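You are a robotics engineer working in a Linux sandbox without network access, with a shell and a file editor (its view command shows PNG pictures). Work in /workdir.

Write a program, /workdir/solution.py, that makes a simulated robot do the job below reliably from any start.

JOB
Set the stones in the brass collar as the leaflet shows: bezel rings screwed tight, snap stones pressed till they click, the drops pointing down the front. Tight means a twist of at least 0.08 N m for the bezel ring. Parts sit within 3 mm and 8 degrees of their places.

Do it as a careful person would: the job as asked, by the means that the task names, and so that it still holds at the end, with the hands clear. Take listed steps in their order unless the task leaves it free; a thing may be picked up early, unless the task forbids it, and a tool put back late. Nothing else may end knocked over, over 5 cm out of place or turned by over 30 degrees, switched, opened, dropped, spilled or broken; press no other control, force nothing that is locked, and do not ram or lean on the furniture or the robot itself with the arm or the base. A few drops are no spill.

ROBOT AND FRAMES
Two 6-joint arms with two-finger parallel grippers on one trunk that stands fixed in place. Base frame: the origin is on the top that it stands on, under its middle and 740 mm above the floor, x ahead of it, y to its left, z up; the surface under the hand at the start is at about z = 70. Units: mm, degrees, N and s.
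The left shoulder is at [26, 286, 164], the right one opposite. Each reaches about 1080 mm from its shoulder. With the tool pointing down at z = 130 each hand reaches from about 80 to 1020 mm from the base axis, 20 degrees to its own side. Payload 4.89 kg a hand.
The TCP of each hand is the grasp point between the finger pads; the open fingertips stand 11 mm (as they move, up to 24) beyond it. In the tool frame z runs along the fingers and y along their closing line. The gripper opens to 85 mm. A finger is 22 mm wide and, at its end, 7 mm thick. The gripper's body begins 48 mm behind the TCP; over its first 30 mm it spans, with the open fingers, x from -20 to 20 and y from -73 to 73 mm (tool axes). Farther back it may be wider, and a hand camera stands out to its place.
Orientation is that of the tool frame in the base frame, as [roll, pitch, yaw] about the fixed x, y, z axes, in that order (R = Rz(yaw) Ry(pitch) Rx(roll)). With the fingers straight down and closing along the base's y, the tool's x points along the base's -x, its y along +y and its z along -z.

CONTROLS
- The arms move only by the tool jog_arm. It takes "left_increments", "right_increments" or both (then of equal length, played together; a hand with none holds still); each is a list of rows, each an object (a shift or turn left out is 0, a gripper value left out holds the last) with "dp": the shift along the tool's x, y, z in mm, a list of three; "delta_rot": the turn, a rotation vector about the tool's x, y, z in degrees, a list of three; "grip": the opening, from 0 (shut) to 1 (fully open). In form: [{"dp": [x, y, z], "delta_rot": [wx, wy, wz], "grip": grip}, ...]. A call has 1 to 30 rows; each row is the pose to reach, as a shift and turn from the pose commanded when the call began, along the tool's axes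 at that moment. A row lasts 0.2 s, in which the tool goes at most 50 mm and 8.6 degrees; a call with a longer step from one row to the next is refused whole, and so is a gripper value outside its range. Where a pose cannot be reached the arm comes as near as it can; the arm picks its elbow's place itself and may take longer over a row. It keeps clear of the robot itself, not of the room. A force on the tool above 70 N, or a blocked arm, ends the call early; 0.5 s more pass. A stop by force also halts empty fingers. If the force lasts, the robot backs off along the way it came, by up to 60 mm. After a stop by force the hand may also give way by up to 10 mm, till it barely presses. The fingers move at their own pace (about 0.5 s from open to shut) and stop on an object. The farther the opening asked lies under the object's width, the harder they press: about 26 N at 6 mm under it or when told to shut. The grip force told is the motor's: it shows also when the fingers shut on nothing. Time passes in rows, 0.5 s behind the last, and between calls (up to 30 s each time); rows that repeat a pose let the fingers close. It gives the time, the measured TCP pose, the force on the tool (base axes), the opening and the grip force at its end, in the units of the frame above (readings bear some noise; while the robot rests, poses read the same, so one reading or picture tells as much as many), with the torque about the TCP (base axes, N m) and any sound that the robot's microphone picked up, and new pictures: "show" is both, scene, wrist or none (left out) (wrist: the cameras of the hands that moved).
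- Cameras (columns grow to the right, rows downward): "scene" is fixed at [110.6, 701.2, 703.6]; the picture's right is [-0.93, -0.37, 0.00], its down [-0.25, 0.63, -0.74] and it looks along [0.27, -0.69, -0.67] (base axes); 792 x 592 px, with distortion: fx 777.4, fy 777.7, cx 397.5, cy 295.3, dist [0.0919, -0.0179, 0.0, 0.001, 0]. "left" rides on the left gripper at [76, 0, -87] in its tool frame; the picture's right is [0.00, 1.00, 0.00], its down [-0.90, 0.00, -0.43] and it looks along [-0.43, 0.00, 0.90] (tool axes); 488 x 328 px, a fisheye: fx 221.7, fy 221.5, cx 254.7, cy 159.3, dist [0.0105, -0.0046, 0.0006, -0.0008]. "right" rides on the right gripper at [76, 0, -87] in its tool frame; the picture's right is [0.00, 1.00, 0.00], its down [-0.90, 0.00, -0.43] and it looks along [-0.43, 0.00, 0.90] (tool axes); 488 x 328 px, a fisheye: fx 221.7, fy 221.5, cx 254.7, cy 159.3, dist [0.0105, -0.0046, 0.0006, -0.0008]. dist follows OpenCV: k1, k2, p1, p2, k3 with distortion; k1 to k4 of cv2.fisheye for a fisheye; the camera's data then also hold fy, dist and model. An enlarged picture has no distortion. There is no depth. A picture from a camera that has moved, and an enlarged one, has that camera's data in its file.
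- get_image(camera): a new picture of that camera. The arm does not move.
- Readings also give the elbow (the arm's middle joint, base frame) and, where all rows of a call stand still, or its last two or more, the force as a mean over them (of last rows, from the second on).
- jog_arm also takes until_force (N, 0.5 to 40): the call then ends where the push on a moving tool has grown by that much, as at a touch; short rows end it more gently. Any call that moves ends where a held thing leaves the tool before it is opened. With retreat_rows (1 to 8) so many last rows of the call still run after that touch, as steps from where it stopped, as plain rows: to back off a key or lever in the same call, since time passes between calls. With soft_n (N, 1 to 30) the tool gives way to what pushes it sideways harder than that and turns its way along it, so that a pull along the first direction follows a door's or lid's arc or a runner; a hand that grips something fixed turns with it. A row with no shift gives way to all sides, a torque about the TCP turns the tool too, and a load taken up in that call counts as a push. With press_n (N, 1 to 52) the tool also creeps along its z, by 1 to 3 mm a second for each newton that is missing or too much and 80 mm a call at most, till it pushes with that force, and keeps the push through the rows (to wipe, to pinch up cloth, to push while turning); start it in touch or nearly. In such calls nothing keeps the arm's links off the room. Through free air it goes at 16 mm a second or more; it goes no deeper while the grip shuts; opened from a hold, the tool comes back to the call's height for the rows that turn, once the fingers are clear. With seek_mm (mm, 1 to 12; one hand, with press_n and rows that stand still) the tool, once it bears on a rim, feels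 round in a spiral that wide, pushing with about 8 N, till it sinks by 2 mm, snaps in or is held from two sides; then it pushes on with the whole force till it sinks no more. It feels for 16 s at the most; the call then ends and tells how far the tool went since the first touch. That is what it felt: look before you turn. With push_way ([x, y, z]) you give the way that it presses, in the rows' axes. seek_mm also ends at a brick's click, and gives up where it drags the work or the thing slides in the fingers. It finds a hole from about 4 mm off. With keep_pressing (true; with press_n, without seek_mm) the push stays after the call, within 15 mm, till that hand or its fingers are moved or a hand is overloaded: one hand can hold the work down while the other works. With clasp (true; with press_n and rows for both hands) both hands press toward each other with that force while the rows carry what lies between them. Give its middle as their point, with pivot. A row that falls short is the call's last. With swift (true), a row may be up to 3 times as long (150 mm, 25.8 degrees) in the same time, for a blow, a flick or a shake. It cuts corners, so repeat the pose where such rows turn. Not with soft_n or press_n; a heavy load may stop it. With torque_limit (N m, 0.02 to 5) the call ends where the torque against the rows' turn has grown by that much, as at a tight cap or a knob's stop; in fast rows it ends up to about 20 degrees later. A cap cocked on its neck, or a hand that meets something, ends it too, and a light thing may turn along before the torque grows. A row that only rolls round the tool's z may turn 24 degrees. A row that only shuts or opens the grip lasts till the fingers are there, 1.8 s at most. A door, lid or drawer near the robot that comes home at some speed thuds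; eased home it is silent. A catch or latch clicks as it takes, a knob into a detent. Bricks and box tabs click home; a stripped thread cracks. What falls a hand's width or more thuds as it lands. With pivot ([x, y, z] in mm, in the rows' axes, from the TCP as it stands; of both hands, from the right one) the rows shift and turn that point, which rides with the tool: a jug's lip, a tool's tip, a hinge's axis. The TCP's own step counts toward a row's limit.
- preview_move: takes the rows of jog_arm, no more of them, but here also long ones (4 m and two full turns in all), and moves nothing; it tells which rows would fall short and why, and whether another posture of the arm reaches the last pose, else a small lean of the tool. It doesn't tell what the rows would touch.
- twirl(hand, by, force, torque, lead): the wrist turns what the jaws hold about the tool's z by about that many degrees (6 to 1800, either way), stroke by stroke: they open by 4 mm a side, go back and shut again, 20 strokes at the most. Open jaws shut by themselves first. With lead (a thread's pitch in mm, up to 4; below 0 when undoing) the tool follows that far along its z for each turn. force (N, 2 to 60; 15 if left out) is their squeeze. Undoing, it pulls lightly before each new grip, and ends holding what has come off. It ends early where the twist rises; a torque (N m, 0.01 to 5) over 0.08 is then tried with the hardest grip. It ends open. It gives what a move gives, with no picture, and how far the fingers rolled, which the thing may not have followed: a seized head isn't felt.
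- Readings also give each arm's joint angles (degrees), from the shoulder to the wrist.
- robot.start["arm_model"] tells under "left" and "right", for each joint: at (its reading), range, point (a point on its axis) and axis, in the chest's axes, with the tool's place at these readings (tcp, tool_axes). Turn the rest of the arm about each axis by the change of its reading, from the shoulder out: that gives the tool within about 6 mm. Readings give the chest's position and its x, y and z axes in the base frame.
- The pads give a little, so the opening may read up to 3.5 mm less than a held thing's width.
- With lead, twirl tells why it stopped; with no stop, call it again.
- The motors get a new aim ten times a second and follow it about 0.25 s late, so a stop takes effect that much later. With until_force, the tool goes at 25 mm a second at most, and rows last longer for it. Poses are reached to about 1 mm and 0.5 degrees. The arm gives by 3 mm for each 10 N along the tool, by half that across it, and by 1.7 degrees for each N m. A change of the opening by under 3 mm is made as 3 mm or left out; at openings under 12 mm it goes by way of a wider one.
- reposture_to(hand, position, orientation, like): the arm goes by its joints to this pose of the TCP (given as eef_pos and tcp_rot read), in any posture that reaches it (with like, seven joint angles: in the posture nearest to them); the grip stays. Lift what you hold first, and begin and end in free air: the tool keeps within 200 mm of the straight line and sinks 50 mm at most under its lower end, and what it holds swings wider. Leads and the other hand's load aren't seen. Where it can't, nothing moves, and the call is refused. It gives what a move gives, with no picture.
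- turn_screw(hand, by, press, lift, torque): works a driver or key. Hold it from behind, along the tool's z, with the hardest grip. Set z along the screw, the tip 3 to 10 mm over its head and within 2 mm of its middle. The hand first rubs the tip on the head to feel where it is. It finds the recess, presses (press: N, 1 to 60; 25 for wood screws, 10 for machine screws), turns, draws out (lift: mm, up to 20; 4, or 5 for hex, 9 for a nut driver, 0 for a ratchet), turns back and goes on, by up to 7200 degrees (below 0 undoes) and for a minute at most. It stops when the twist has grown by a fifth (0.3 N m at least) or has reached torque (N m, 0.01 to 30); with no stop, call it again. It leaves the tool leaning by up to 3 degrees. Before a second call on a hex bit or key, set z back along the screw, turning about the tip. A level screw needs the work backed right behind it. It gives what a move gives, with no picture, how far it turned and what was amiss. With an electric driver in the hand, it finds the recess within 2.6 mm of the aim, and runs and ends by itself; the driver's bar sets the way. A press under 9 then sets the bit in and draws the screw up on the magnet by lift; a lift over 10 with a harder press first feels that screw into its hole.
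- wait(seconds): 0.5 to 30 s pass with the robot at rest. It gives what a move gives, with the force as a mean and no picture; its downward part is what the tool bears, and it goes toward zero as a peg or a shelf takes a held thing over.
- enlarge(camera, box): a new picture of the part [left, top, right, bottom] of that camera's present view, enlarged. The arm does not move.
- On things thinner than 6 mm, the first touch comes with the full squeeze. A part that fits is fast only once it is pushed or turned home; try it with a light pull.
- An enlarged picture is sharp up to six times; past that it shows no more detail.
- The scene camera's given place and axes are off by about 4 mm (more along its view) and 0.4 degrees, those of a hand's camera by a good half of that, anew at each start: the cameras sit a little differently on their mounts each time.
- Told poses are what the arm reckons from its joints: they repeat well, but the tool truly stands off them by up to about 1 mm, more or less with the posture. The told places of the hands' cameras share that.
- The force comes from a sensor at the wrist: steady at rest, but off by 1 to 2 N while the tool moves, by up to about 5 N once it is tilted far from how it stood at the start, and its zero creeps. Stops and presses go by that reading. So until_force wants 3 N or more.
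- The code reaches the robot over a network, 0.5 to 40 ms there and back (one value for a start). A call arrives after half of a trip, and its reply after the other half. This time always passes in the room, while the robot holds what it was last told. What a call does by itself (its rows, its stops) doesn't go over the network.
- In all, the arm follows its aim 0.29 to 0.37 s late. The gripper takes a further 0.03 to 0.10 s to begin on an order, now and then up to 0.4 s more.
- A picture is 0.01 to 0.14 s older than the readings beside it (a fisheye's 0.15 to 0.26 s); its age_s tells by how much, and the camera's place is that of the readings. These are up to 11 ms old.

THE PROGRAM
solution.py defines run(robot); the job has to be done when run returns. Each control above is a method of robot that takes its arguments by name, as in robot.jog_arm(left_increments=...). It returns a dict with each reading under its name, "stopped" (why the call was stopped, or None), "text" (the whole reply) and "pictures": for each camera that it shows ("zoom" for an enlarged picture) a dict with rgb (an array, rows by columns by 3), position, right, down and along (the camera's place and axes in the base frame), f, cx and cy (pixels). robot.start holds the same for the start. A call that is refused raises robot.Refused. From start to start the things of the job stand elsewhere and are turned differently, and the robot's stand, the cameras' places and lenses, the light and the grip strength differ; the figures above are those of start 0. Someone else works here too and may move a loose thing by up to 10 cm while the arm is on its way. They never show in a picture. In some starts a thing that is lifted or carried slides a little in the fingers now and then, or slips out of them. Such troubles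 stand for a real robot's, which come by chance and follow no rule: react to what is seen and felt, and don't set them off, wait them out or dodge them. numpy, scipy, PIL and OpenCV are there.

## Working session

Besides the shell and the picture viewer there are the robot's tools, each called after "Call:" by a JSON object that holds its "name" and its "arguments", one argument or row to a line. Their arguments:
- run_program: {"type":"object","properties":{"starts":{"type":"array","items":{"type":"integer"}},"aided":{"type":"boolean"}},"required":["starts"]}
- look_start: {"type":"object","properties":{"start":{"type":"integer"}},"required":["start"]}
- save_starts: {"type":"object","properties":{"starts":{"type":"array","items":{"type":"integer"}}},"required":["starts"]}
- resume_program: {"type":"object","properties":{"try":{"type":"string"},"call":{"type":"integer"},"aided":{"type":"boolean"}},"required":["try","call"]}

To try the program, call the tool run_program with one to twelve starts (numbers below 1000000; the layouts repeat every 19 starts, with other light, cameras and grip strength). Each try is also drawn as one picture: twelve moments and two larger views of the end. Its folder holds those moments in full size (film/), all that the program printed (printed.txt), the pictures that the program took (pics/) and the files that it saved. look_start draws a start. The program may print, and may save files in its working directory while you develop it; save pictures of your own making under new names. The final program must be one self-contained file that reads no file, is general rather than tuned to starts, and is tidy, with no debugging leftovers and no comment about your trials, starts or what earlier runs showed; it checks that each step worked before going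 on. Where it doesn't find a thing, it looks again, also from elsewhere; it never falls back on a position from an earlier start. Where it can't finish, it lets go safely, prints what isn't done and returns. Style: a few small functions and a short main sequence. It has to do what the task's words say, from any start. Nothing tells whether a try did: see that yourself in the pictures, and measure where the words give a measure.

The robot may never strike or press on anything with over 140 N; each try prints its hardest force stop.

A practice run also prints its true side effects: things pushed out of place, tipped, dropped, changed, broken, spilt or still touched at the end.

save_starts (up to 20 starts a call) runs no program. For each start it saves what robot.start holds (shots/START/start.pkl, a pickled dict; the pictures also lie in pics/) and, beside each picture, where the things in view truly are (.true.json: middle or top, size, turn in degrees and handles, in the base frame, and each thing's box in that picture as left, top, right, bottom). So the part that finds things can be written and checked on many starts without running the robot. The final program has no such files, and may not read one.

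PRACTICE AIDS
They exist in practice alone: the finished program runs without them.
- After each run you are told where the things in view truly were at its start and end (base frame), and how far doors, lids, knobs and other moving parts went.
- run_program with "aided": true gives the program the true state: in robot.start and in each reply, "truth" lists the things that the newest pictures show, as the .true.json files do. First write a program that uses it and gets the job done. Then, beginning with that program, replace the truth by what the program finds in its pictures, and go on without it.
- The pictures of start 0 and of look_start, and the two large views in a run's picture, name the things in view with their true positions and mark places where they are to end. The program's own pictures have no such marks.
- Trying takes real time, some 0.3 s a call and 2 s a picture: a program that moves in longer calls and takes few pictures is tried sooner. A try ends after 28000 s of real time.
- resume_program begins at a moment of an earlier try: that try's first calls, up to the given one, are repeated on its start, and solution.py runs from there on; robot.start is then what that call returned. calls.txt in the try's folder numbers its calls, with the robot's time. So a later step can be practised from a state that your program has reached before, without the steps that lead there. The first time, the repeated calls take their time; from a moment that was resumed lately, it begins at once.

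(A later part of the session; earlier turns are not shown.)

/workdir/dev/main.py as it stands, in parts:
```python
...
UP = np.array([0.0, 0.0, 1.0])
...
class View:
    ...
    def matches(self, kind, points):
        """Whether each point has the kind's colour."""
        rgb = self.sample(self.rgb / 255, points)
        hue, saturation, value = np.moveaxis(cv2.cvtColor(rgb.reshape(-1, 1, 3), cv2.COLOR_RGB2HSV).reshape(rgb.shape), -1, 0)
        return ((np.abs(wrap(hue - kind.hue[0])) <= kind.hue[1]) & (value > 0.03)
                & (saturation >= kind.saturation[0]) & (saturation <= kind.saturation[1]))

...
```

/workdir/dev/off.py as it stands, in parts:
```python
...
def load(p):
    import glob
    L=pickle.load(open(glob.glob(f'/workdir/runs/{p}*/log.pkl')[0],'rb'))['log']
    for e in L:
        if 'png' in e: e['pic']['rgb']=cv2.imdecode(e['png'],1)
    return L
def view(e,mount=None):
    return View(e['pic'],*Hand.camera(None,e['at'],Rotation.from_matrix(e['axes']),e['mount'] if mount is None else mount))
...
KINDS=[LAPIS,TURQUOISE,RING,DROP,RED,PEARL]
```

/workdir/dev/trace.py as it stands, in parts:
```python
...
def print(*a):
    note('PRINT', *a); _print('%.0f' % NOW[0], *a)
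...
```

```bash
cd /workdir; cat dev/trace.py dev/drop.py; cat /tmp/cfg.py; cat dev/off.py dev/groups.py dev/v.py; ls runs | tail -30; diff <(sed -n 1,2000p dev/main_v3.py) dev/main.py | head -0
```

```text
# ---- development trace
import pickle, sys, time, traceback
np.set_printoptions(precision=2, suppress=True, linewidth=250)
LOG, LINES, NOW = [], [], [0.0]
def note(*a):
    LINES.append('%6.1f ' % NOW[0] + ' '.join(str(x) for x in a))
_read = Hand.read
def read(self, reply, aim=None):
    NOW[0] = reply['time']
    r = _read(self, reply, aim)
    ex = ' | '.join(l for l in reply['text'].split('\n') if l.startswith(('heard', 'stopped', 'fingers', 'strokes')))
    ex = ex.replace("the force on the tool changed by as much as was asked; the commanded pose now lies on the row's line, as far along as the tool got", 'TOUCH')
    f = sys._getframe(1); who = []
    while f and len(who) < 4: who.append(f.f_code.co_name); f = f.f_back
    if ex or who[0] in ('grip', 'press_home', 'screw_tight') or (aim is not None and np.linalg.norm(aim[:3] - self.at) > 3):
        note('  ', self.side[0], '<'.join(who), self.at, 'yaw %.1f' % self.aim[3], 'gap', self.gap, 'F', reply[self.side + '_contact_force'], ex, '' if aim is None or reply['stopped'] else 'off %.1f' % np.linalg.norm(aim[:3] - self.at))
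    return r
Hand.read = read
_look = Hand.look
def look(self, point, radius):
    v = _look(self, point, radius); v.n = len(LOG)
    LOG.append(dict(tag=sys._getframe(1).f_code.co_name, P=np.array(point, float), side=self.side, png=cv2.imencode('.png', v.rgb.astype(np.uint8))[1], pic=dict(f=v.f, cx=v.centre[0], cy=v.centre[1]), at=self.at, axes=self.axes.as_matrix(), gap=self.gap, mount=self.mount.copy(), t=NOW[0]))
    return v
Hand.look = look
_part = View.part
def part(self, kind, guess, reach):
    r = _part(self, kind, guess, reach)
    p, s = self.fit(kind.bodies, guess, reach)
    note('   part #%d' % self.n, sys._getframe(1).f_code.co_name, kind.name, p, 'd', (p - guess)[:2], 'votes %.2f col %.2f' % (s, self.colour(kind, p)), 'head %.1f' % self.heading(p) if kind is DROP else '', 'NONE' if r is None else '')
    LOG[self.n].setdefault('fits', []).append((kind.name, p))
    return r
View.part = part
_peaks = View.peaks
def peaks(self, kind, centre):
    r = _peaks(self, kind, centre)
    note('   peaks #%d' % self.n, kind.name, [(p[:2].tolist(), round(float(self.votes([b + p for b in kind.bodies], np.zeros(3), 1.0)), 2), round(float(self.colour(kind, p)), 2)) for p in r[:6]])
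    return r
View.peaks = peaks
_touch = Hand.touch
def touch(self, z):
    r = _touch(self, z)
    loc = sys._getframe(1).f_locals
    if 'foot' in loc and 'target' in loc: note('   DEPTH', loc['kind'].name, self.point(loc['foot'])[2].round(2), 'xy', (self.point(loc['foot']) - loc['target'])[:2])
    return r
Hand.touch = touch
def wrap_fn(name, fmt):
    fn = globals()[name]
    def w(*a, **k):
        r = fn(*a, **k); note(name, fmt(a, r)); return r
    globals()[name] = w
wrap_fn('find_collar', lambda a, r: a[0].collar)
wrap_fn('calibrate', lambda a, r: (r, a[0].hand.mount, a[0].collar))
wrap_fn('locate', lambda a, r: (r, a[0].hand.side, a[0].collar, len(LOG) - 1))
wrap_fn('choose_grip', lambda a, r: (a[0].hand.side, r))
wrap_fn('pick_up', lambda a, r: r)
wrap_fn('measure', lambda a, r: r[0])
wrap_fn('check_hold', lambda a, r: r)
wrap_fn('set_part', lambda a, r: 'DONE %s %s\n' % (a[1].name, a[1].kind.name))
wrap_fn('lie', lambda a, r: (a[0].name, [v.n for v in a[1]], 'votes %.2f' % r[0], r[1], r[2], 'tilt %.0f' % np.degrees(np.arccos(r[2][2]))))
_changes = View.changes
def changes(self, earlier, centre):
    r = _changes(self, earlier, centre); note('   changes #%d #%d' % (self.n, earlier.n), r[:, :2].tolist()); return r
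View.changes = changes
_print = print
def print(*a):
    note('PRINT', *a); _print('%.0f' % NOW[0], *a)
_run = run
def run(robot):
    t = time.time()
    try:
        _run(robot)
    except Exception:
        print(traceback.format_exc())
    _print('sim %.0f s, real %.0f s, %d pictures' % (NOW[0], time.time() - t, len(LOG)))
    open('trace.txt', 'w').write('\n'.join(LINES)); pickle.dump(dict(log=LOG), open('log.pkl', 'wb'))

# ---- practice: let parts fall on their first carry
import random
RND, DROPPED = random.Random(), set()
_lower = lower_onto
def lower_onto(bench, seat, foot, offset):
    if SEATS.index(seat) in DROP_SEATS and seat not in DROPPED:
        DROPPED.add(seat); hand = bench.hand
        RND.seed(int(hand.robot.start['left_eef_pos'][0] * 10) + 1000 * SEATS.index(seat) + SEED)
        src = hand.at.copy(); dst = on_collar(bench.collar, seat.place)
        p = src + RND.uniform(0.0, 1.0) * (dst - src); p[2] = RND.uniform(72, 84)
        for k in range(8):
            yaw, tilt = hand.sign * RND.uniform(-130, 130), RND.choice(TILTS)
            if hand.reaches([np.r_[p, yaw, tilt]]): break
        else: yaw, tilt = 0, 0
        hand.move(p, yaw, tilt)
        hand.grip(seat.kind.width + 15); hand.grip(0)
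        hand.move(p, 0)
        raise Trouble('DROPPED at %s tilt %d' % (p, tilt))
    return _lower(bench, seat, foot, offset)
_inspect = inspect
def inspect(hand, kind, rough):
    n = len(LOG); r = _inspect(hand, kind, rough)
    T = hand.robot.wait(seconds=0.5).get('truth') or []
    T = [t for t in T if np.hypot(*(np.array(t['centre'][:2]) - rough[:2])) < 25 and max(t['size']) < 40]
    note('   TRUTH', rough, [(t['name'], t['centre'], t['tilt']) for t in T])
    for e in LOG[n:]: e.update(kind=kind.name, rough=rough, truths=T, group=n)
    return r
DROP_SEATS, TILTS, SEED = range(6), (50, 60, 70, 70), 0
SEATS = STONE_SEATS + RING_SEATS
import pickle,sys; sys.path.insert(0,'/workdir/dev')
import numpy as np, cv2
from main import *
np.set_printoptions(precision=2,suppress=True,linewidth=200)
def load(p):
    import glob
    L=pickle.load(open(glob.glob(f'/workdir/runs/{p}*/log.pkl')[0],'rb'))['log']
    for e in L:
        if 'png' in e: e['pic']['rgb']=cv2.imdecode(e['png'],1)
    return L
def view(e,mount=None):
    return View(e['pic'],*Hand.camera(None,e['at'],Rotation.from_matrix(e['axes']),e['mount'] if mount is None else mount))
def draw(v,bodies,col=(0,255,0),im=None,n=40):
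    im=v.rgb.astype(np.uint8) if im is None else im
    for b in bodies:
        for u,w in v.project(v.outline(b,n)[0]):
            cv2.circle(im,(int(round(u*16)),int(round(w*16))),12,col,-1,cv2.LINE_AA,4)
    return im
def sheet(ims,cols,path='/workdir/pics/a.png',scale=1):
    ims=[cv2.resize(i,None,fx=scale,fy=scale,interpolation=cv2.INTER_AREA) for i in ims]
    h=max(i.shape[0] for i in ims); w=max(i.shape[1] for i in ims)
    W=np.zeros((h*((len(ims)+cols-1)//cols),w*cols,3),np.uint8)
    for j,i in enumerate(ims): W[j//cols*h:j//cols*h+i.shape[0],j%cols*w:j%cols*w+i.shape[1]]=i
    cv2.imwrite(path,W[...,::-1])
KINDS=[LAPIS,TURQUOISE,RING,DROP,RED,PEARL]
import re,pickle,sys,numpy as np
sys.path.insert(0,'/workdir/dev')
from off import *
out=[]
for r in (164,165,166,167,168,182):
    raw=pickle.load(open(f'/workdir/runs/029_start{r}/log.pkl','rb'))['log']
    n=0
    for l in open(f'/workdir/runs/029_start{r}/trace.txt'):
        m=re.match(r"\s*([\d.]+) lie \('([^']+)', (\[[^\]]*\]), 'votes ([\d.]+)', array\((\[[^\]]*\])\), array\((\[[^\]]*\])\)",l)
        if m:
            t=float(m[1]); idx=eval(m[3])
            if r==166 and t>5000: continue
            out.append(dict(run=r,t=t,kind=m[2],idx=idx,votes=float(m[4]),mid=np.array(eval(m[5])),axis=np.array(eval(m[6])),es=[raw[i] for i in idx],truths=raw[idx[0]].get('truths',[]),rough=raw[idx[0]].get('rough')))
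pickle.dump(out,open('/workdir/dev/groups.pkl','wb')); print(len(out))
ims=[]
for j,g in enumerate(out):
    if g['votes']<0.55: continue
    if any(h['run']==g['run'] and h['votes']>=0.55 and h['kind']==g['kind'] and np.linalg.norm(h['mid']-g['mid'])<3 for h in out[:j]): continue
    e=dict(g['es'][0]); e['pic']=dict(e['pic'],rgb=cv2.imdecode(e['png'],1)); v=view(e); kind=[k for k in KINDS if k.name==g['kind']][0]
    im=draw(v,v.aspect(kind,g['mid'],g['axis']/np.linalg.norm(g['axis'])),n=16)
    u,w=v.project(g['mid']); im=cv2.resize(cv2.getRectSubPix(im,(240,240),(float(u),float(w))),(160,160),interpolation=cv2.INTER_AREA)
    cv2.putText(im,f"{j} {g['kind'][0]} {g['votes']:.2f} {np.degrees(np.arccos(np.clip(g['axis'][2],-1,1))):.0f}",(2,14),0,0.5,(0,255,0),1,cv2.LINE_AA); ims.append(im)
print(len(ims)); sheet(ims,12)
from off import *
L=load(sys.argv[1]); ims=[]
for i in map(int,sys.argv[2:]):
    e=L[i]; v=view(e); im=v.rgb.astype(np.uint8)
    for name,p in e.get('fits',[])[:1]:
        im=draw(v,[b+p for k in KINDS if k.name==name for b in k.bodies],im=im,n=20)
    cv2.putText(im,f"{i} {e['tag']} t={e.get('t',0)}",(4,18),0,0.6,(0,255,0),2); ims.append(im)
n=len(ims); sheet(ims,min(n,5),scale=1 if n<=3 else 0.7)
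022_start147
022_start148
022_start149
022_start150
022_start151
023_start144
024_start141
025_start144
025_start152
025_start153
025_start154
025_start155
025_start156
025_start157
025_start158
025_start159
025_start160
025_start161
025_start163
027_start140
028_start140
028_start144
028_start159
028_start163
029_start164
029_start165
029_start166
029_start167
029_start168
029_start182
```

```bash
cd /workdir; cat dev/lie3.py dev/wide2.py dev/sum.py; ls runs/029_* | head -60; du -sh runs; df -h /workdir
```

```text
import lie as Q
from lie import *
disc = lambda r, h: lathe((r, h), step=10)
def gemm(rim, r):
    hull = lathe((rim, 0), (rim, 8), *dome(r, 8, 12.5), step=10); dm = lathe(*dome(r, 8, 12.5), step=10)
    return [lathe((rim, 8), *dome(r, 8, 12.5), step=10), dm], [hull, lathe((rim, 0), (rim, 8), step=10)], [disc(rim, 0), disc(3.3, 0)]
M = {LAPIS: ([stone], [stone], [disc(11.2, 0.8)]), RING: ([disc(9.6, 14), disc(15.1, 14)], [ring], [disc(13.9, 0), disc(16, 0.5)]), RED: gemm(8.5, 7.55), PEARL: gemm(7, 6.1)}
M[TURQUOISE] = M[LAPIS]; M[DROP] = M[RED]
def shown(kind, v, centre, axis):
    ray = v.position - centre; c = axis @ ray / np.linalg.norm(ray)
    R = onto(axis)
    return [R.apply(b - 7 * UP) + centre for b in M[kind][np.digitize(-c, (-0.35, 0.35))]]
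def best(kind, views, centre, axis, reach, step, blur=None):
    shifts, total = cube(reach, step), 0
    for v in views:
        total = total + np.log(votes(v, shown(kind, v, centre, axis), shifts, blur or 0.6 * step))
    return np.exp(total.max() / len(views)), centre + shifts[total.argmax()], axis
def lie(kind, views, rough):
    rng = np.random.default_rng(0)
    c = np.r_[rough[:2], 22]
    fits = sorted((best(kind, views, c, a, 16, 2) for a in sphere(40)), key=first)[::-1]
    c = fits[0][1]
    fits += []
    fits = sorted([best(kind, views, f[1], f[2], 2, 1) for f in fits] + [best(kind, views, c, a, 6, 1) for a in sphere(150)], key=first)[::-1]
    out = []
    while fits and len(out) < 5:
        f = fits[0]; fits = [g for g in fits if g[2] @ f[2] < 0.8]
        f = (0, f[1], f[2])
        for spread in np.geomspace(0.2, 0.04, 25):
            a = f[2] + spread * rng.normal(size=3) * (f[0] > 0)
            f = max(f, best(kind, views, f[1], a / np.linalg.norm(a), 0.8, 0.4), key=first)
        out.append(f)
    return sorted(out, key=first)[::-1]
if __name__ == '__main__':
    J = eval(sys.argv[1]); ims = []
    for run, grp in cases(sys.argv[2:]):
        es = [e for i, e in grp if e['j'] in J]; e = es[0]; kind = [k for k in KINDS if k.name == e['kind']][0]
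        views = [view(e) for e in es]; t = time.time()
        out = lie(kind, views, e['rough'] + [3, -3, 0])
        s, c, a = out[0]
        print(run[-3:], grp[0][0], f"{kind.name:16s} n={len(views)} true {e['truth']['tilt']:3d} est", ' '.join(f"{tilt(o[2]):3.0f}:{o[0]:.2f}" for o in out), "dc", c - e['truth']['centre'], '%.1fs' % (time.time() - t), 'BAD' if abs(tilt(a) - e['truth']['tilt']) > 15 else '', flush=True)
from lie3 import *
names = {LAPIS: 'lapis', TURQUOISE: 'turquoise', RING: 'bezel', DROP: 'pink', RED: 'red', PEARL: 'pearl'}
N=int(sys.argv[1]); STEP=float(sys.argv[2]); BLUR=float(sys.argv[3])
for run in sys.argv[4:]:
    L=load(run)
    for i,e in enumerate(L):
        if e['tag']!='wide' or i+1>=len(L) or L[i+1]['tag']!='fallen' or L[i+1]['truth']['tilt']<12: continue
        kind=[k for k in KINDS if k.name==L[i+1]['kind']][0]; T=L[i+1]['truth']; v=view(e); c=e['P']+8*UP; t=time.time()
        shifts=grid(200,STEP)
        sc=np.max([votes(v,shown(kind,v,c,a),shifts,BLUR) for a in sphere(N)],0)
        col=v.colour(kind,e['P']+shifts)
        p=np.array(T['centre'],float); p=v.position+(p-v.position)*(v.position[2]-c[2])/(v.position[2]-p[2])
        near=np.linalg.norm(c+shifts-p,axis=-1)<7
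        others=np.zeros_like(near)
        for o in e['truth']:
            if o['name'].startswith(names[kind]):
                q=np.array(o['centre'],float); q=v.position+(q-v.position)*(v.position[2]-c[2])/(v.position[2]-q[2]); others|=np.linalg.norm(c+shifts-q,axis=-1)<20
        out=[]
        up=votes(v,[b+e['P'] for b in kind.bodies],shifts,1.0)*col
        for s in (up,sc,sc*col,sc*(0.5+0.5*col)):
            pk=(s==cv2.dilate(s,np.ones((11,11))))&~others
            out.append(f"{s[near].max():.2f}/{s[pk].max():.2f} r{(s[pk]>s[near].max()).sum():<3d}")
        print(run[-3:],i,f"{kind.name:16s} {T['tilt']:3d}",' | '.join(out),'%.0fs'%(time.time()-t),flush=True)
import sys,glob,re
import numpy as np
for f in sorted(glob.glob(f'/workdir/runs/{sys.argv[1]}_*/trace.txt')):
    t=open(f).read()
    d=[(m[0][:2],float(m[1])) for m in re.findall(r'DEPTH (\w+) \w* ?([\d.]+)',t)]
    print(f.split('/')[-2],'done',t.count('set_part DONE'),'depth',' '.join('%s%.1f'%x for x in d),'roll',re.findall(r'rolled: (-?\d+)',t))
runs/029_start164:
calls.txt
film
film.png
log.pkl
pics
printed.txt
solution.py
trace.txt

runs/029_start165:
calls.txt
film
film.png
log.pkl
pics
printed.txt
solution.py
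trace.txt

runs/029_start166:
calls.txt
film
film.png
log.pkl
pics
printed.txt
solution.py
trace.txt

runs/029_start167:
calls.txt
film
film.png
log.pkl
pics
printed.txt
solution.py
trace.txt

runs/029_start168:
calls.txt
film
film.png
log.pkl
pics
printed.txt
solution.py
trace.txt

runs/029_start182:
calls.txt
film
film.png
log.pkl
pics
printed.txt
solution.py
trace.txt
5.3G	runs
Filesystem      Size  Used Avail Use% Mounted on
/dev/vda        252G  7.3G   74G   9% /
```

```bash
cd /workdir/dev; cp main.py main_v4.py; python - <<'E'
import pickle,numpy as np
G=pickle.load(open('groups.pkl','rb'))
from collections import Counter
seen=[];U=[]
for j,g in enumerate(G):
    if g['rough'] is None: continue
    key=(g['run'],g['kind'],tuple((t['name'],tuple(t['centre'])) for t in g['truths']))
    if any(k==key and np.linalg.norm(r-g['rough'])<6 for k,r in seen): continue
    seen.append((key,g['rough'])); U.append(j)
print(len(U), Counter(G[j]['kind'] for j in U))
print(G[0]['truths'])
print(sum(1 for j in U if any(t['name'].startswith(G[j]['kind'].split()[0]) for t in G[j]['truths'])))
pickle.dump(U,open('uniq.pkl','wb'))
E
for r in 164 165 166 167 168 182; do echo == $r; grep -E "DROPPED|TRUTH" ../runs/029_start$r/trace.txt | grep -A1 DROPPED | cut -c1-220 | grep -v '^--'; done
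```

```text
272 Counter({'bezel ring': 172, 'turquoise stone': 80, 'lapis stone': 20})
[{'name': 'lapis stone', 'centre': [290.0, 291.0, 11.0], 'size': [23.0, 23.0, 15.0], 'yaw': -106.0, 'tilt': 174, 'foot_top_z': [2.0, 21.0]}]
69
== 164
 138.6 PRINT middle lapis stone: DROPPED at [287.61 289.86  78.89] tilt 70
 160.2    TRUTH [292. 290.   4.] [('lapis stone', [290.0, 291.0, 11.0], 174)]
 401.3 PRINT left turquoise stone: DROPPED at [259.7  117.89  75.85] tilt 70
 422.4    TRUTH [254. 144.   4.] [('turquoise stone', [254.0, 144.0, 10.0], 128)]
== 165
 140.9 PRINT middle lapis stone: DROPPED at [250.51 -59.82  74.32] tilt 70
 172.4    TRUTH [232. -69.   4.] []
 446.4 PRINT left turquoise stone: DROPPED at [265.56 -23.14  83.04] tilt 60
 466.5    TRUTH [262.  20.   4.] [('turquoise stone', [259.0, 20.0, 30.0], 0)]
 756.1 PRINT right turquoise stone: DROPPED at [272.97  65.14  79.48] tilt 60
 776.7    TRUTH [250.  51.   4.] [('turquoise stone', [250.0, 51.0, 8.0], 0)]
1001.9 PRINT middle bezel ring: DROPPED at [281.26  18.64  73.47] tilt 60
1024.1    TRUTH [270.  52.   4.] [('bezel ring', [270.0, 55.0, 11.0], 18)]
1366.7 PRINT left bezel ring: DROPPED at [356.78 151.37  76.63] tilt 70
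1389.2    TRUTH [354. 146.   4.] [('bezel ring', [357.0, 145.0, 14.0], 166)]
4125.9 PRINT right bezel ring: DROPPED at [ 291.52 -139.48   83.1 ] tilt 50
4167.0    TRUTH [ 311. -160.    4.] []
== 166
 135.6 PRINT middle lapis stone: DROPPED at [280.16 253.34  78.87] tilt 70
 157.0    TRUTH [281. 257.   4.] [('lapis stone', [280.0, 258.0, 11.0], 174)]
 410.4 PRINT left turquoise stone: DROPPED at [253.44  77.52  74.34] tilt 50
 439.4    TRUTH [260.  50.   4.] [('turquoise stone', [260.0, 47.0, 31.0], 6)]
 593.3 PRINT right turquoise stone: DROPPED at [242.3   14.59  77.5 ] tilt 60
 613.2    TRUTH [262. 144.   4.] [('turquoise stone', [263.0, 143.0, 7.0], 174)]
 840.0 PRINT middle bezel ring: DROPPED at [336.64 272.68  74.21] tilt 60
 864.2    TRUTH [344. 280.   4.] []
1165.2 PRINT left bezel ring: DROPPED at [276.57  41.1   72.76] tilt 70
1186.5    TRUTH [294.  58.   4.] [('bezel ring', [285.0, 42.0, 31.0], 180)]
1636.4 PRINT right bezel ring: DROPPED at [280.3   -1.51  77.73] tilt 50
1656.3    TRUTH [358.  18.   4.] []
== 167
 148.2 PRINT middle lapis stone: DROPPED at [230.08  27.84  78.77] tilt 70
 177.4    TRUTH [242.  55.   4.] [('lapis stone', [237.0, 50.0, 7.0], 174)]
 500.3 PRINT left turquoise stone: DROPPED at [191.69 123.44  82.8 ] tilt 70
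 521.2    TRUTH [190. 114.   4.] [('turquoise stone', [191.0, 115.0, 12.0], 0)]
 821.3 PRINT right turquoise stone: DROPPED at [ 342.39 -120.67   77.38] tilt 70
 860.6    TRUTH [ 348. -121.    4.] [('turquoise stone', [344.0, -119.0, 35.0], 174)]
1110.8 PRINT middle bezel ring: DROPPED at [248.27  50.66  80.11] tilt 50
1141.2    TRUTH [255.  58.   4.] [('bezel ring', [255.0, 50.0, 16.0], 41)]
1537.3 PRINT left bezel ring: DROPPED at [270.21  34.56  79.19] tilt 50
1558.8    TRUTH [274.  80.   4.] [('bezel ring', [274.0, 82.0, 7.0], 0)]
1965.8 PRINT right bezel ring: DROPPED at [289.07  96.32  72.67] tilt 70
1988.0    TRUTH [294.  96.   4.] []
== 168
 143.4 PRINT middle lapis stone: DROPPED at [166.8  202.2   79.19] tilt 70
 169.0    TRUTH [168. 200.   4.] [('lapis stone', [168.0, 201.0, 11.0], 174)]
 571.0 PRINT left turquoise stone: DROPPED at [134.13 149.81  83.27] tilt 70
 589.8    TRUTH [128. 146.   4.] [('turquoise stone', [129.0, 149.0, 11.0], 174)]
== 182
 136.3 PRINT middle lapis stone: DROPPED at [166.44 -27.84  76.56] tilt 60
 164.7    TRUTH [163. -48.   4.] [('lapis stone', [166.0, -45.0, 34.0], 16)]
 328.7 PRINT left turquoise stone: DROPPED at [166.66  10.75  80.62] tilt 70
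 358.8    TRUTH [180. -20.   4.] [('turquoise stone', [183.0, -18.0, 32.0], 0)]
 704.5 PRINT right turquoise stone: DROPPED at [164.04 -98.14  78.22] tilt 60
 734.5    TRUTH [150. -82.   4.] [('turquoise stone', [155.0, -76.0, 35.0], 98), ('lapis stone', [149.0, -99.0, 32.0], 0)]
```

```bash
cd /workdir; grep -n -E "lie|close_on|PRINT" runs/029_start164/trace.txt | cut -c1-230 | awk 'NR>=1' | tail -32 | head -20; cat dev/lie.py | sed -n 1,200p | grep -n -A14 "def cases"
```

```text
389:2083.2    r move<go<close_on<stand_up [253.1 144.7  45.3] yaw 133.0 gap 32.3 F [0.2, -0.1, 1.9] stopped in row 10 (right hand): TOUCH 
390:2096.5    l grip<close_on<stand_up<fetch [300.6 280.6 330. ] yaw 0.0 gap 30.4 F [0.3, -0.5, 1.2]  off 0.8
391:2102.6    l move<go<close_on<stand_up [255.  144.3  45.5] yaw 33.0 gap 30.4 F [0.3, -0.4, 1.9] stopped in row 10 (left hand): TOUCH 
392:2114.1    r grip<close_on<stand_up<fetch [ 301.1 -280.3  330.3] yaw 0.0 gap 32.3 F [-0.3, 0.3, 0.6]  off 1.2
393:2122.8    r move<go<close_on<stand_up [254.8 144.7  45.4] yaw 173.3 gap 32.3 F [0.0, -0.6, 1.6] stopped in row 10 (right hand): TOUCH 
394:2139.0    l grip<close_on<stand_up<fetch [299.8 280.6 330.1] yaw 0.0 gap 30.4 F [0.4, -0.5, 0.9]  off 0.6
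395:2145.0    l move<go<close_on<stand_up [253.8 144.4  45.5] yaw -6.7 gap 30.4 F [0.7, -0.3, 1.7] stopped in row 10 (left hand): TOUCH 
396:2146.5 PRINT left turquoise stone: it does not stand upright
402:2168.2 lie ('turquoise stone', [150, 151, 152, 153], 'votes 0.85', array([254. , 144.5,  10.5]), array([-0.08, -0.77, -0.64]), 'tilt 130')
404:2178.9    l grip<close_on<stand_up<fetch [314.9 295.3 114.6] yaw 0.0 gap 30.4 F [0.1, -0.9, 0.3]  off 1.0
405:2184.6    l move<go<close_on<stand_up [255.1 144.4  43.5] yaw 83.5 gap 30.4 F [0.1, -0.6, 2.0] stopped in row 11 (left hand): TOUCH 
406:2187.3    l grip<close_on<stand_up<fetch [254.1 144.9  76. ] yaw 83.5 gap 30.4 F [0.4, -0.6, 0.3]  off 1.1
407:2191.3    l move<go<close_on<stand_up [254.  144.5  45.1] yaw 103.8 gap 30.4 F [0.1, -0.7, 1.7] stopped in row 10 (left hand): TOUCH 
408:2194.1    l grip<close_on<stand_up<fetch [253.5 144.9  76.1] yaw 103.8 gap 30.4 F [0.0, -0.1, 0.4]  off 0.6
409:2198.7    l move<go<close_on<stand_up [254.1 144.5  45.3] yaw 63.9 gap 30.4 F [0.7, -0.8, 1.9] stopped in row 10 (left hand): TOUCH 
410:2201.4    l grip<close_on<stand_up<fetch [253.5 145.2  76.1] yaw 63.9 gap 30.4 F [0.5, 0.0, 0.1]  off 0.9
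411:2210.1    l move<go<close_on<stand_up [254.  144.7  43.4] yaw -95.9 gap 30.7 F [0.4, -0.5, 1.7] stopped in row 11 (left hand): TOUCH 
412:2223.4    r grip<close_on<stand_up<fetch [ 299.8 -279.7  330.2] yaw 0.0 gap 32.3 F [0.2, 0.1, 0.5]  off 0.4
413:2230.3    r move<go<close_on<stand_up [254.6 144.9  45.2] yaw 133.7 gap 32.3 F [0.4, -0.1, 1.9] stopped in row 10 (right hand): TOUCH 
414:2243.6    l grip<close_on<stand_up<fetch [300.  279.9 330.2] yaw 0.0 gap 30.4 F [0.4, -0.7, 0.4]  off 0.2
56:def cases(runs):
57-    for run in runs:
58-        L = load(run); grp = []
59-        for i, e in enumerate(L + [dict(tag='')]):
60-            if e['tag'] == 'fallen': grp.append((i, e))
61-            elif grp:
62-                yield run, grp; grp = []
63-if __name__ == '__main__':
64-    J = eval(sys.argv[1]); ims = []
65-    for run, grp in cases(sys.argv[2:]):
66-        es = [e for i, e in grp if e['j'] in J]; e = es[0]; kind = [k for k in KINDS if k.name == e['kind']][0]
67-        views = [view(e) for e in es]; t = time.time()
68-        out = lie(kind, views, e['rough'] + [3, -3, 0])
69-        s, c, a = out[0]; opp = [o for o in out if o[2] @ a < 0]
70-        print(run[-3:], grp[0][0], f"{kind.name:16s} n={len(views)} true {e['truth']['tilt']:3d} est {tilt(a):3.0f} s {s:.2f} opp {opp[0][0] if opp else 0:.2f} dc", c - e['truth']['centre'], '%.1fs' % (time.time() - t), 'BAD' if abs(tilt(a) - e['truth']['tilt']) > 15 else '', flush=True)
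```

```bash
cd /workdir/dev; python v.py 029_start164 150 151 153
```

```text
(no output)
```

View /workdir/pics/a.png

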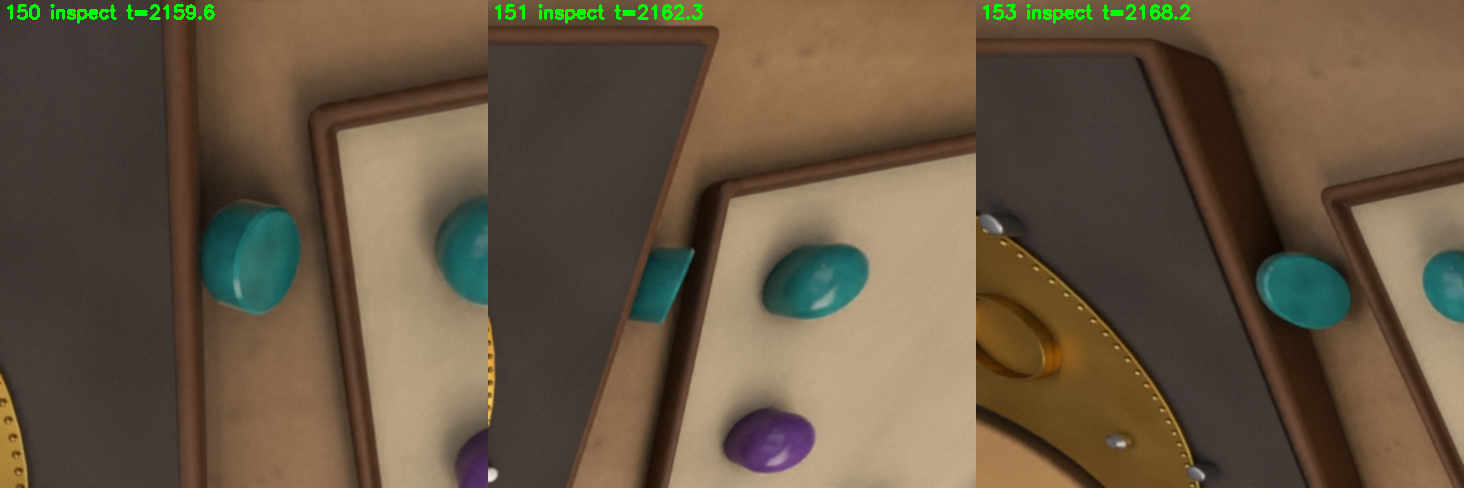

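```bash
cd /workdir/dev; cat > g2.py <<'E'
from off import *
G=pickle.load(open('groups.pkl','rb')); U=pickle.load(open('uniq.pkl','rb'))
def views(g):
    out=[]
    for e in g['es']:
        e=dict(e); e['pic']=dict(e['pic'],rgb=cv2.imdecode(e['png'],1)); out.append(view(e))
    return out
def kindof(g): return [k for k in KINDS if k.name==g['kind']][0]
def truth(g,mid):
    T=[t for t in g['truths'] if t['name'].startswith(g['kind'].split()[0])]
    return min(((np.linalg.norm(t['centre']-mid),t['tilt']) for t in T),default=(99,-1))
if __name__=='__main__':
  for j in U:
    g=G[j]
    if g['votes']<0.5: continue
    k=kindof(g); V=views(g); a=g['axis']/np.linalg.norm(g['axis'])
    skin=Rotation.align_vectors(a,UP)[0].apply(k.skin-7*UP)+g['mid']
    d,t=truth(g,g['mid'])
    print(j,g['run'],k.name[:4],'%.2f'%g['votes'],'col',np.array([v.matches(k,skin).mean() for v in V]),'tilt %.0f'%np.degrees(np.arccos(a[2])),'TRUE %d'%t if d<6 else 'x',g['mid'].round())
E
python g2.py
```

```text
0 164 lapi 1.06 col [1.   0.42 0.17 0.58] tilt 171 TRUE 174 [290. 290.  12.]
1 164 lapi 0.95 col [0.5  0.75 0.71 0.38] tilt 92 TRUE 90 [354.  22.  39.]
2 164 lapi 1.05 col [0.92 0.79 0.96 0.79] tilt 0 TRUE 0 [355. -14.  35.]
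3 164 turq 0.83 col [0.88 0.   0.62 1.  ] tilt 129 TRUE 128 [254. 144.  11.]
18 165 lapi 0.85 col [0. 0. 0. 0.] tilt 178 x [268. -44.  19.]
19 165 lapi 1.01 col [0.96 0.92 0.96 0.75] tilt 4 TRUE 0 [130. -77.   7.]
20 165 turq 0.88 col [1.   0.92 1.   1.  ] tilt 4 TRUE 0 [260.  20.  30.]
22 165 turq 0.72 col [0. 0. 0. 0.] tilt 156 x [303. 262.   8.]
25 165 turq 0.97 col [1. 1. 1. 1.] tilt 3 TRUE 0 [274. 113.  11.]
26 165 turq 0.77 col [1. 1. 1. 1.] tilt 3 TRUE 0 [250.  50.   7.]
30 165 beze 1.27 col [1. 1. 1. 1.] tilt 18 TRUE 18 [270.  54.  11.]
31 165 beze 0.93 col [1.   1.   0.62 1.  ] tilt 2 TRUE 0 [356. -98.  34.]
35 165 beze 0.93 col [1. 1. 1. 1.] tilt 1 TRUE 0 [368. 174.  10.]
36 165 beze 0.88 col [1.   0.54 0.96 1.  ] tilt 168 TRUE 166 [358. 144.  15.]
37 165 beze 0.75 col [1.   0.88 0.96 0.88] tilt 178 TRUE 180 [370. 166.  10.]
39 165 beze 0.59 col [0.29 0.71 0.42 0.08] tilt 92 TRUE 90 [ 348. -121.   44.]
40 165 beze 1.13 col [1. 1. 1. 1.] tilt 2 TRUE 0 [358. -86.  34.]
59 165 beze 0.57 col [0.75 0.96 0.71] tilt 119 x [197. 187.   2.]
75 165 beze 0.50 col [1.   0.92 0.75] tilt 103 x [196. 190.   6.]
107 165 beze 1.10 col [0.92 0.75 0.58 0.5 ] tilt 164 TRUE 161 [ 334. -254.   12.]
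111 165 beze 1.06 col [0.83 0.29 0.58 0.83] tilt 166 TRUE 167 [ 360. -170.   32.]
112 165 beze 1.39 col [1. 1. 1. 1.] tilt 13 TRUE 13 [333. -42.  34.]
113 165 beze 1.14 col [1. 1. 1. 1.] tilt 0 TRUE 0 [ 356. -104.   35.]
143 165 beze 0.57 col [0.42 0.   0.33 0.54] tilt 90 TRUE 90 [359. -78.  46.]
144 165 beze 1.16 col [1. 1. 1. 1.] tilt 1 TRUE 0 [355. -92.  34.]
145 166 lapi 1.16 col [1.   0.42 0.   0.25] tilt 174 TRUE 174 [279. 258.  12.]
146 166 lapi 0.95 col [0.38 0.33 0.46 0.58] tilt 96 TRUE 96 [351. -27.  38.]
147 166 lapi 1.06 col [0.96 0.88 1.   0.88] tilt 5 TRUE 0 [354. -37.  35.]
148 166 turq 0.92 col [1.   0.88 1.   0.96] tilt 4 TRUE 6 [259.  48.  30.]
150 166 turq 0.52 col [0. 0. 0.] tilt 104 x [193. 270.  -6.]
151 166 turq 1.02 col [1. 1. 1.] tilt 5 TRUE 0 [202. 214.  12.]
152 166 turq 1.02 col [1.   0.58 0.62 0.5 ] tilt 173 TRUE 174 [262. 143.   8.]
153 166 turq 0.90 col [0.54 0.83 0.46 0.5 ] tilt 88 TRUE 90 [356. -72.  39.]
154 166 turq 0.94 col [1.   0.96 0.96 0.96] tilt 2 TRUE 0 [354. -36.  35.]
156 166 beze 0.82 col [1. 1. 1. 1.] tilt 1 TRUE 0 [308. 257.  12.]
160 166 beze 0.89 col [1. 1. 1. 1.] tilt 1 TRUE 0 [323. 228.  11.]
161 166 beze 0.87 col [0.58 0.5  0.71 0.67] tilt 176 TRUE 180 [284.  43.  31.]
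162 166 beze 0.64 col [0.62 0.88 0.29 0.  ] tilt 91 TRUE 90 [355. -74.  45.]
163 166 beze 1.28 col [1. 1. 1. 1.] tilt 0 TRUE 0 [352. -62.  35.]
168 166 beze 0.53 col [0. 0.] tilt 97 x [216. 322.   5.]
169 166 beze 0.92 col [1. 1. 1. 1.] tilt 2 TRUE 0 [306. 176.  12.]
208 166 beze 0.52 col [0. 0. 0.] tilt 102 x [214. 327.  10.]
225 166 beze 0.52 col [0.04 0.04 0.  ] tilt 13 x [ 268. -101.   19.]
226 166 beze 0.56 col [0.38 0.25 1.  ] tilt 3 x [248. -54.  38.]
228 166 beze 0.53 col [0.   0.   0.04 0.  ] tilt 157 x [ 264. -106.   19.]
282 166 beze 0.56 col [0. 0. 0.] tilt 101 x [214. 327.  10.]
290 167 lapi 1.03 col [0.25 0.62 0.58 0.42] tilt 179 TRUE 174 [236.  50.   8.]
291 167 lapi 1.02 col [0.5  0.83 0.54 0.5 ] tilt 91 TRUE 90 [ 357. -124.   40.]
292 167 lapi 1.04 col [0.96 0.92 0.83 0.88] tilt 3 TRUE 0 [356. -86.  36.]
293 167 turq 0.85 col [1. 1. 1. 1.] tilt 11 TRUE 0 [190. 115.  12.]
296 167 turq 0.68 col [1.   0.67 0.17] tilt 172 x [176. 139.  12.]
297 167 turq 0.93 col [0.67 0.83 0.58 0.58] tilt 91 TRUE 90 [ 354. -121.   40.]
298 167 turq 0.93 col [1. 1. 1. 1.] tilt 3 TRUE 0 [ 354. -115.   36.]
299 167 turq 1.11 col [1.   0.5  0.62 0.54] tilt 172 TRUE 174 [ 344. -120.   36.]
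300 167 turq 0.88 col [0.5  0.46 0.46 1.  ] tilt 92 TRUE 90 [357. -80.  40.]
301 167 turq 0.91 col [1. 1. 1. 1.] tilt 4 TRUE 0 [356. -86.  35.]
302 167 beze 0.77 col [1. 0. 1. 1.] tilt 41 TRUE 41 [254.  50.  16.]
303 167 beze 1.09 col [1. 1. 1. 1.] tilt 1 TRUE 0 [ 356. -122.   35.]
309 167 beze 0.86 col [1. 1. 1. 1.] tilt 1 TRUE 0 [271. 217.  11.]
310 167 beze 1.02 col [1. 1. 1. 1.] tilt 1 TRUE 0 [274.  82.   8.]
321 167 beze 0.86 col [1. 1. 1. 1.] tilt 2 TRUE 0 [296. 168.  10.]
322 167 beze 0.79 col [0.83 0.42 0.67 0.42] tilt 178 x [298. 100.   6.]
324 167 beze 0.62 col [0.5  0.83 0.   0.  ] tilt 91 TRUE 90 [ 352. -123.   45.]
325 167 beze 1.12 col [1. 1. 1. 1.] tilt 1 TRUE 0 [ 354. -114.   35.]
326 167 beze 1.18 col [1. 1. 1. 1.] tilt 1 TRUE 0 [ 356. -100.   35.]
327 168 lapi 1.15 col [1.   0.5  0.42] tilt 174 TRUE 174 [169. 201.  12.]
328 168 lapi 1.13 col [0.92 0.33 0.54 0.62] tilt 170 TRUE 168 [360. -12.  36.]
329 168 lapi 1.11 col [0.67 0.5  0.67 0.46] tilt 175 TRUE 174 [358. -12.  36.]
330 168 lapi 0.99 col [0.58 0.46 0.58 1.  ] tilt 92 TRUE 90 [354. -29.  39.]
331 168 lapi 1.08 col [1.   0.92 1.   0.96] tilt 2 TRUE 0 [355. -38.  35.]
332 168 turq 1.20 col [1.   0.67 0.58] tilt 176 TRUE 174 [129. 148.  12.]
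333 168 turq 0.91 col [0.58 0.54 0.54 1.  ] tilt 90 TRUE 90 [356. -28.  40.]
334 168 turq 0.93 col [1. 1. 1. 1.] tilt 4 TRUE 0 [354. -40.  35.]
335 168 turq 0.73 col [0. 0. 0.] tilt 166 x [209. 250.  10.]
339 168 turq 0.69 col [0. 0. 0. 0.] tilt 156 x [236. 143.   8.]
344 168 turq 0.72 col [0. 0. 0. 0.] tilt 22 x [ 269. -106.   26.]
345 168 turq 0.84 col [0. 0. 0. 0.] tilt 45 x [ 268. -106.   25.]
350 182 lapi 1.14 col [0.96 0.96 0.71 0.88] tilt 19 TRUE 16 [166. -44.  34.]
351 182 lapi 1.06 col [0.92 0.88 0.96 0.83] tilt 4 TRUE 0 [ 256. -100.   35.]
352 182 turq 1.09 col [1.   0.96 1.   1.  ] tilt 5 TRUE 0 [183. -18.  31.]
355 182 turq 0.62 col [0. 0. 0. 0.] tilt 155 x [283. 213.   8.]
360 182 turq 1.06 col [1.   0.92 1.  ] tilt 2 TRUE 0 [152. 134.  11.]
361 182 turq 0.92 col [0.   0.04 0.   0.12] tilt 10 x [150. -98.  32.]
366 182 turq 0.57 col [0. 0. 0.] tilt 92 x [130. 117.   8.]
368 182 turq 0.87 col [0. 0. 0. 0.] tilt 3 x [210. 136.  10.]
369 182 turq 0.52 col [0. 0. 0.] tilt 130 x [120. 170.  10.]
370 182 turq 0.95 col [0. 0. 0. 0.] tilt 3 x [210. 136.  11.]
373 182 turq 0.60 col [0. 0. 0. 0.] tilt 98 x [265. 117.  22.]
374 182 turq 0.67 col [0. 0. 0. 0.] tilt 157 x [262. 121.   8.]
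375 182 turq 0.51 col [0. 0. 0. 0.] tilt 107 x [ 262. -168.   12.]
377 182 turq 0.50 col [0. 0. 0. 0.] tilt 123 x [240. -36.  11.]
389 182 turq 0.62 col [0. 0. 0. 0.] tilt 53 x [208. 134.  10.]
390 182 turq 0.93 col [0. 0. 0. 0.] tilt 3 x [ 254. -128.   35.]
393 182 turq 1.05 col [0. 0. 0. 0.] tilt 9 x [ 255. -100.   35.]
394 182 turq 0.97 col [1.   0.38 1.   1.  ] tilt 88 TRUE 90 [152. -76.  34.]
396 182 turq 0.83 col [0. 0. 0. 0.] tilt 26 x [ 150. -100.   26.]
397 182 turq 0.97 col [1.   0.42 1.   1.  ] tilt 88 TRUE 90 [152. -76.  34.]
400 182 turq 0.78 col [0. 0. 0.] tilt 25 x [ 169. -154.   26.]
```

```bash
cd /workdir; cat dev/starts.py | head -30; python - <<'E'
import json,glob
rows={}
for d in sorted(glob.glob('shots/*')):
    s=int(d.split('/')[-1]); f=glob.glob(d+'/pics/*scene*.true.json')
    if not f: continue
    T=json.load(open(f[0])); T=T if isinstance(T,list) else T.get('things',T)
    rows[s%19]=T
for k in sorted(rows):
    T=rows[k]
    g=lambda n:[t for t in T if n in t['name']]
    c=g('collar')[0]['centre'] if g('collar') else None
    P=[t for t in T if max(t.get('size',[99]))<40 and 'centre' in t]
    print(k,c,'parts dx max %.0f'%max(t['centre'][0]-c[0] for t in P),[(t['name'],t.get('centre',t.get('top')),t['size']) for t in T if max(t.get('size',[0]))>=40 and t.get('centre',t.get('top'))[0]>c[0]+100])
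E
```

```text
import pickle,glob,os,numpy as np
np.set_printoptions(precision=0,suppress=True,linewidth=250)
for d in sorted(glob.glob('/workdir/shots/*'),key=lambda s:int(os.path.basename(s))):
    s=pickle.load(open(d+'/start.pkl','rb'))
    print(os.path.basename(d), int(os.path.basename(d))%19, *[f"{k[0]} {np.array(s[k+'_eef_pos'])} {np.array(s[k+'_tcp_rot'])} {np.array(s[k+'_joint angles'])}" for k in ('left','right')])Traceback (most recent call last):
  File "<stdin>", line 13, in <module>
  File "<stdin>", line 13, in <genexpr>
TypeError: 'NoneType' object is not subscriptable
```

```bash
cd /workdir; python - <<'E'
import json,glob
rows={}
for d in sorted(glob.glob('shots/*')):
    s=int(d.split('/')[-1]); f=glob.glob(d+'/pics/*scene*.true.json')
    if not f: continue
    T=json.load(open(f[0])); T=T if isinstance(T,list) else T.get('things',T)
    rows[s%19]=T
print([ (t['name'],list(t)) for t in rows[0]][:6])
for k in sorted(rows):
    T=rows[k]
    pos=lambda t:t.get('centre',t.get('top'))
    B=[t for t in T if max(t.get('size',[0]))>=40]
    P=[t for t in T if max(t.get('size',[99]))<40 and 'centre' in t]
    print(k,'partx max %.0f'%max(t['centre'][0] for t in P),[(t['name'][:12],[int(x) for x in pos(t)[:2]],[int(x) for x in t['size']]) for t in B if 'tray' not in t['name']][:5])
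E
```

```text
[('turquoise stone', ['name', 'centre', 'size', 'yaw', 'tilt', 'foot_top_z', 'box']), ('lapis stone', ['name', 'centre', 'size', 'yaw', 'tilt', 'foot_top_z', 'box']), ('turquoise stone', ['name', 'centre', 'size', 'yaw', 'tilt', 'foot_top_z', 'box']), ('bezel ring', ['name', 'centre', 'size', 'yaw', 'tilt', 'foot_top_z', 'box']), ('bezel ring', ['name', 'centre', 'size', 'yaw', 'tilt', 'foot_top_z', 'box']), ('bezel ring', ['name', 'centre', 'size', 'yaw', 'tilt', 'foot_top_z', 'box'])]
0 partx max 410 [('leaflet', [638, -45], [420, 193, 265])]
1 partx max 329 [('leaflet', [632, -59], [420, 193, 265]), ('brass collar', [310, -50], [192, 205, 7]), ('leaflet', [873, -50], [420, 193, 265])]
2 partx max 335 [('leaflet', [633, -122], [420, 193, 265]), ('brass collar', [310, -50], [192, 205, 7])]
3 partx max 437 [('leaflet', [634, -22], [420, 193, 265]), ('leaflet', [873, -50], [420, 193, 265])]
4 partx max 381 [('leaflet', [640, -51], [420, 193, 265]), ('leaflet', [873, -50], [420, 193, 265]), ('brass collar', [310, -50], [192, 205, 7])]
5 partx max 418 [('leaflet', [635, 48], [420, 193, 265]), ('leaflet', [873, 50], [420, 193, 265])]
6 partx max 373 [('leaflet', [642, 50], [420, 193, 265]), ('brass collar', [310, 50], [192, 205, 7])]
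7 partx max 458 [('leaflet', [635, -46], [420, 193, 265])]
8 partx max 330 [('leaflet', [633, 4], [420, 193, 265]), ('leaflet', [873, -50], [420, 193, 265])]
9 partx max 333 [('leaflet', [637, 97], [420, 193, 265]), ('leaflet', [873, 50], [420, 193, 265])]
10 partx max 385 [('leaflet', [638, -11], [420, 193, 265])]
11 partx max 305 [('leaflet', [542, -100], [420, 193, 265]), ('leaflet', [773, -100], [420, 193, 265])]
12 partx max 363 [('leaflet', [642, 0], [420, 193, 265]), ('leaflet', [873, 0], [420, 193, 265]), ('brass collar', [310, 0], [192, 205, 7])]
13 partx max 451 [('leaflet', [637, -135], [420, 193, 265])]
14 partx max 340 [('leaflet', [642, -50], [420, 193, 265])]
15 partx max 394 [('leaflet', [642, -100], [420, 193, 265]), ('leaflet', [873, -100], [420, 193, 265]), ('brass collar', [310, -100], [192, 205, 7])]
16 partx max 324 [('leaflet', [633, -84], [420, 193, 265]), ('leaflet', [873, -50], [420, 193, 265])]
17 partx max 317 [('leaflet', [638, 59], [420, 193, 265]), ('leaflet', [873, 50], [420, 193, 265]), ('brass collar', [310, 50], [192, 205, 7])]
18 partx max 458 [('leaflet', [642, -50], [420, 193, 265])]
```

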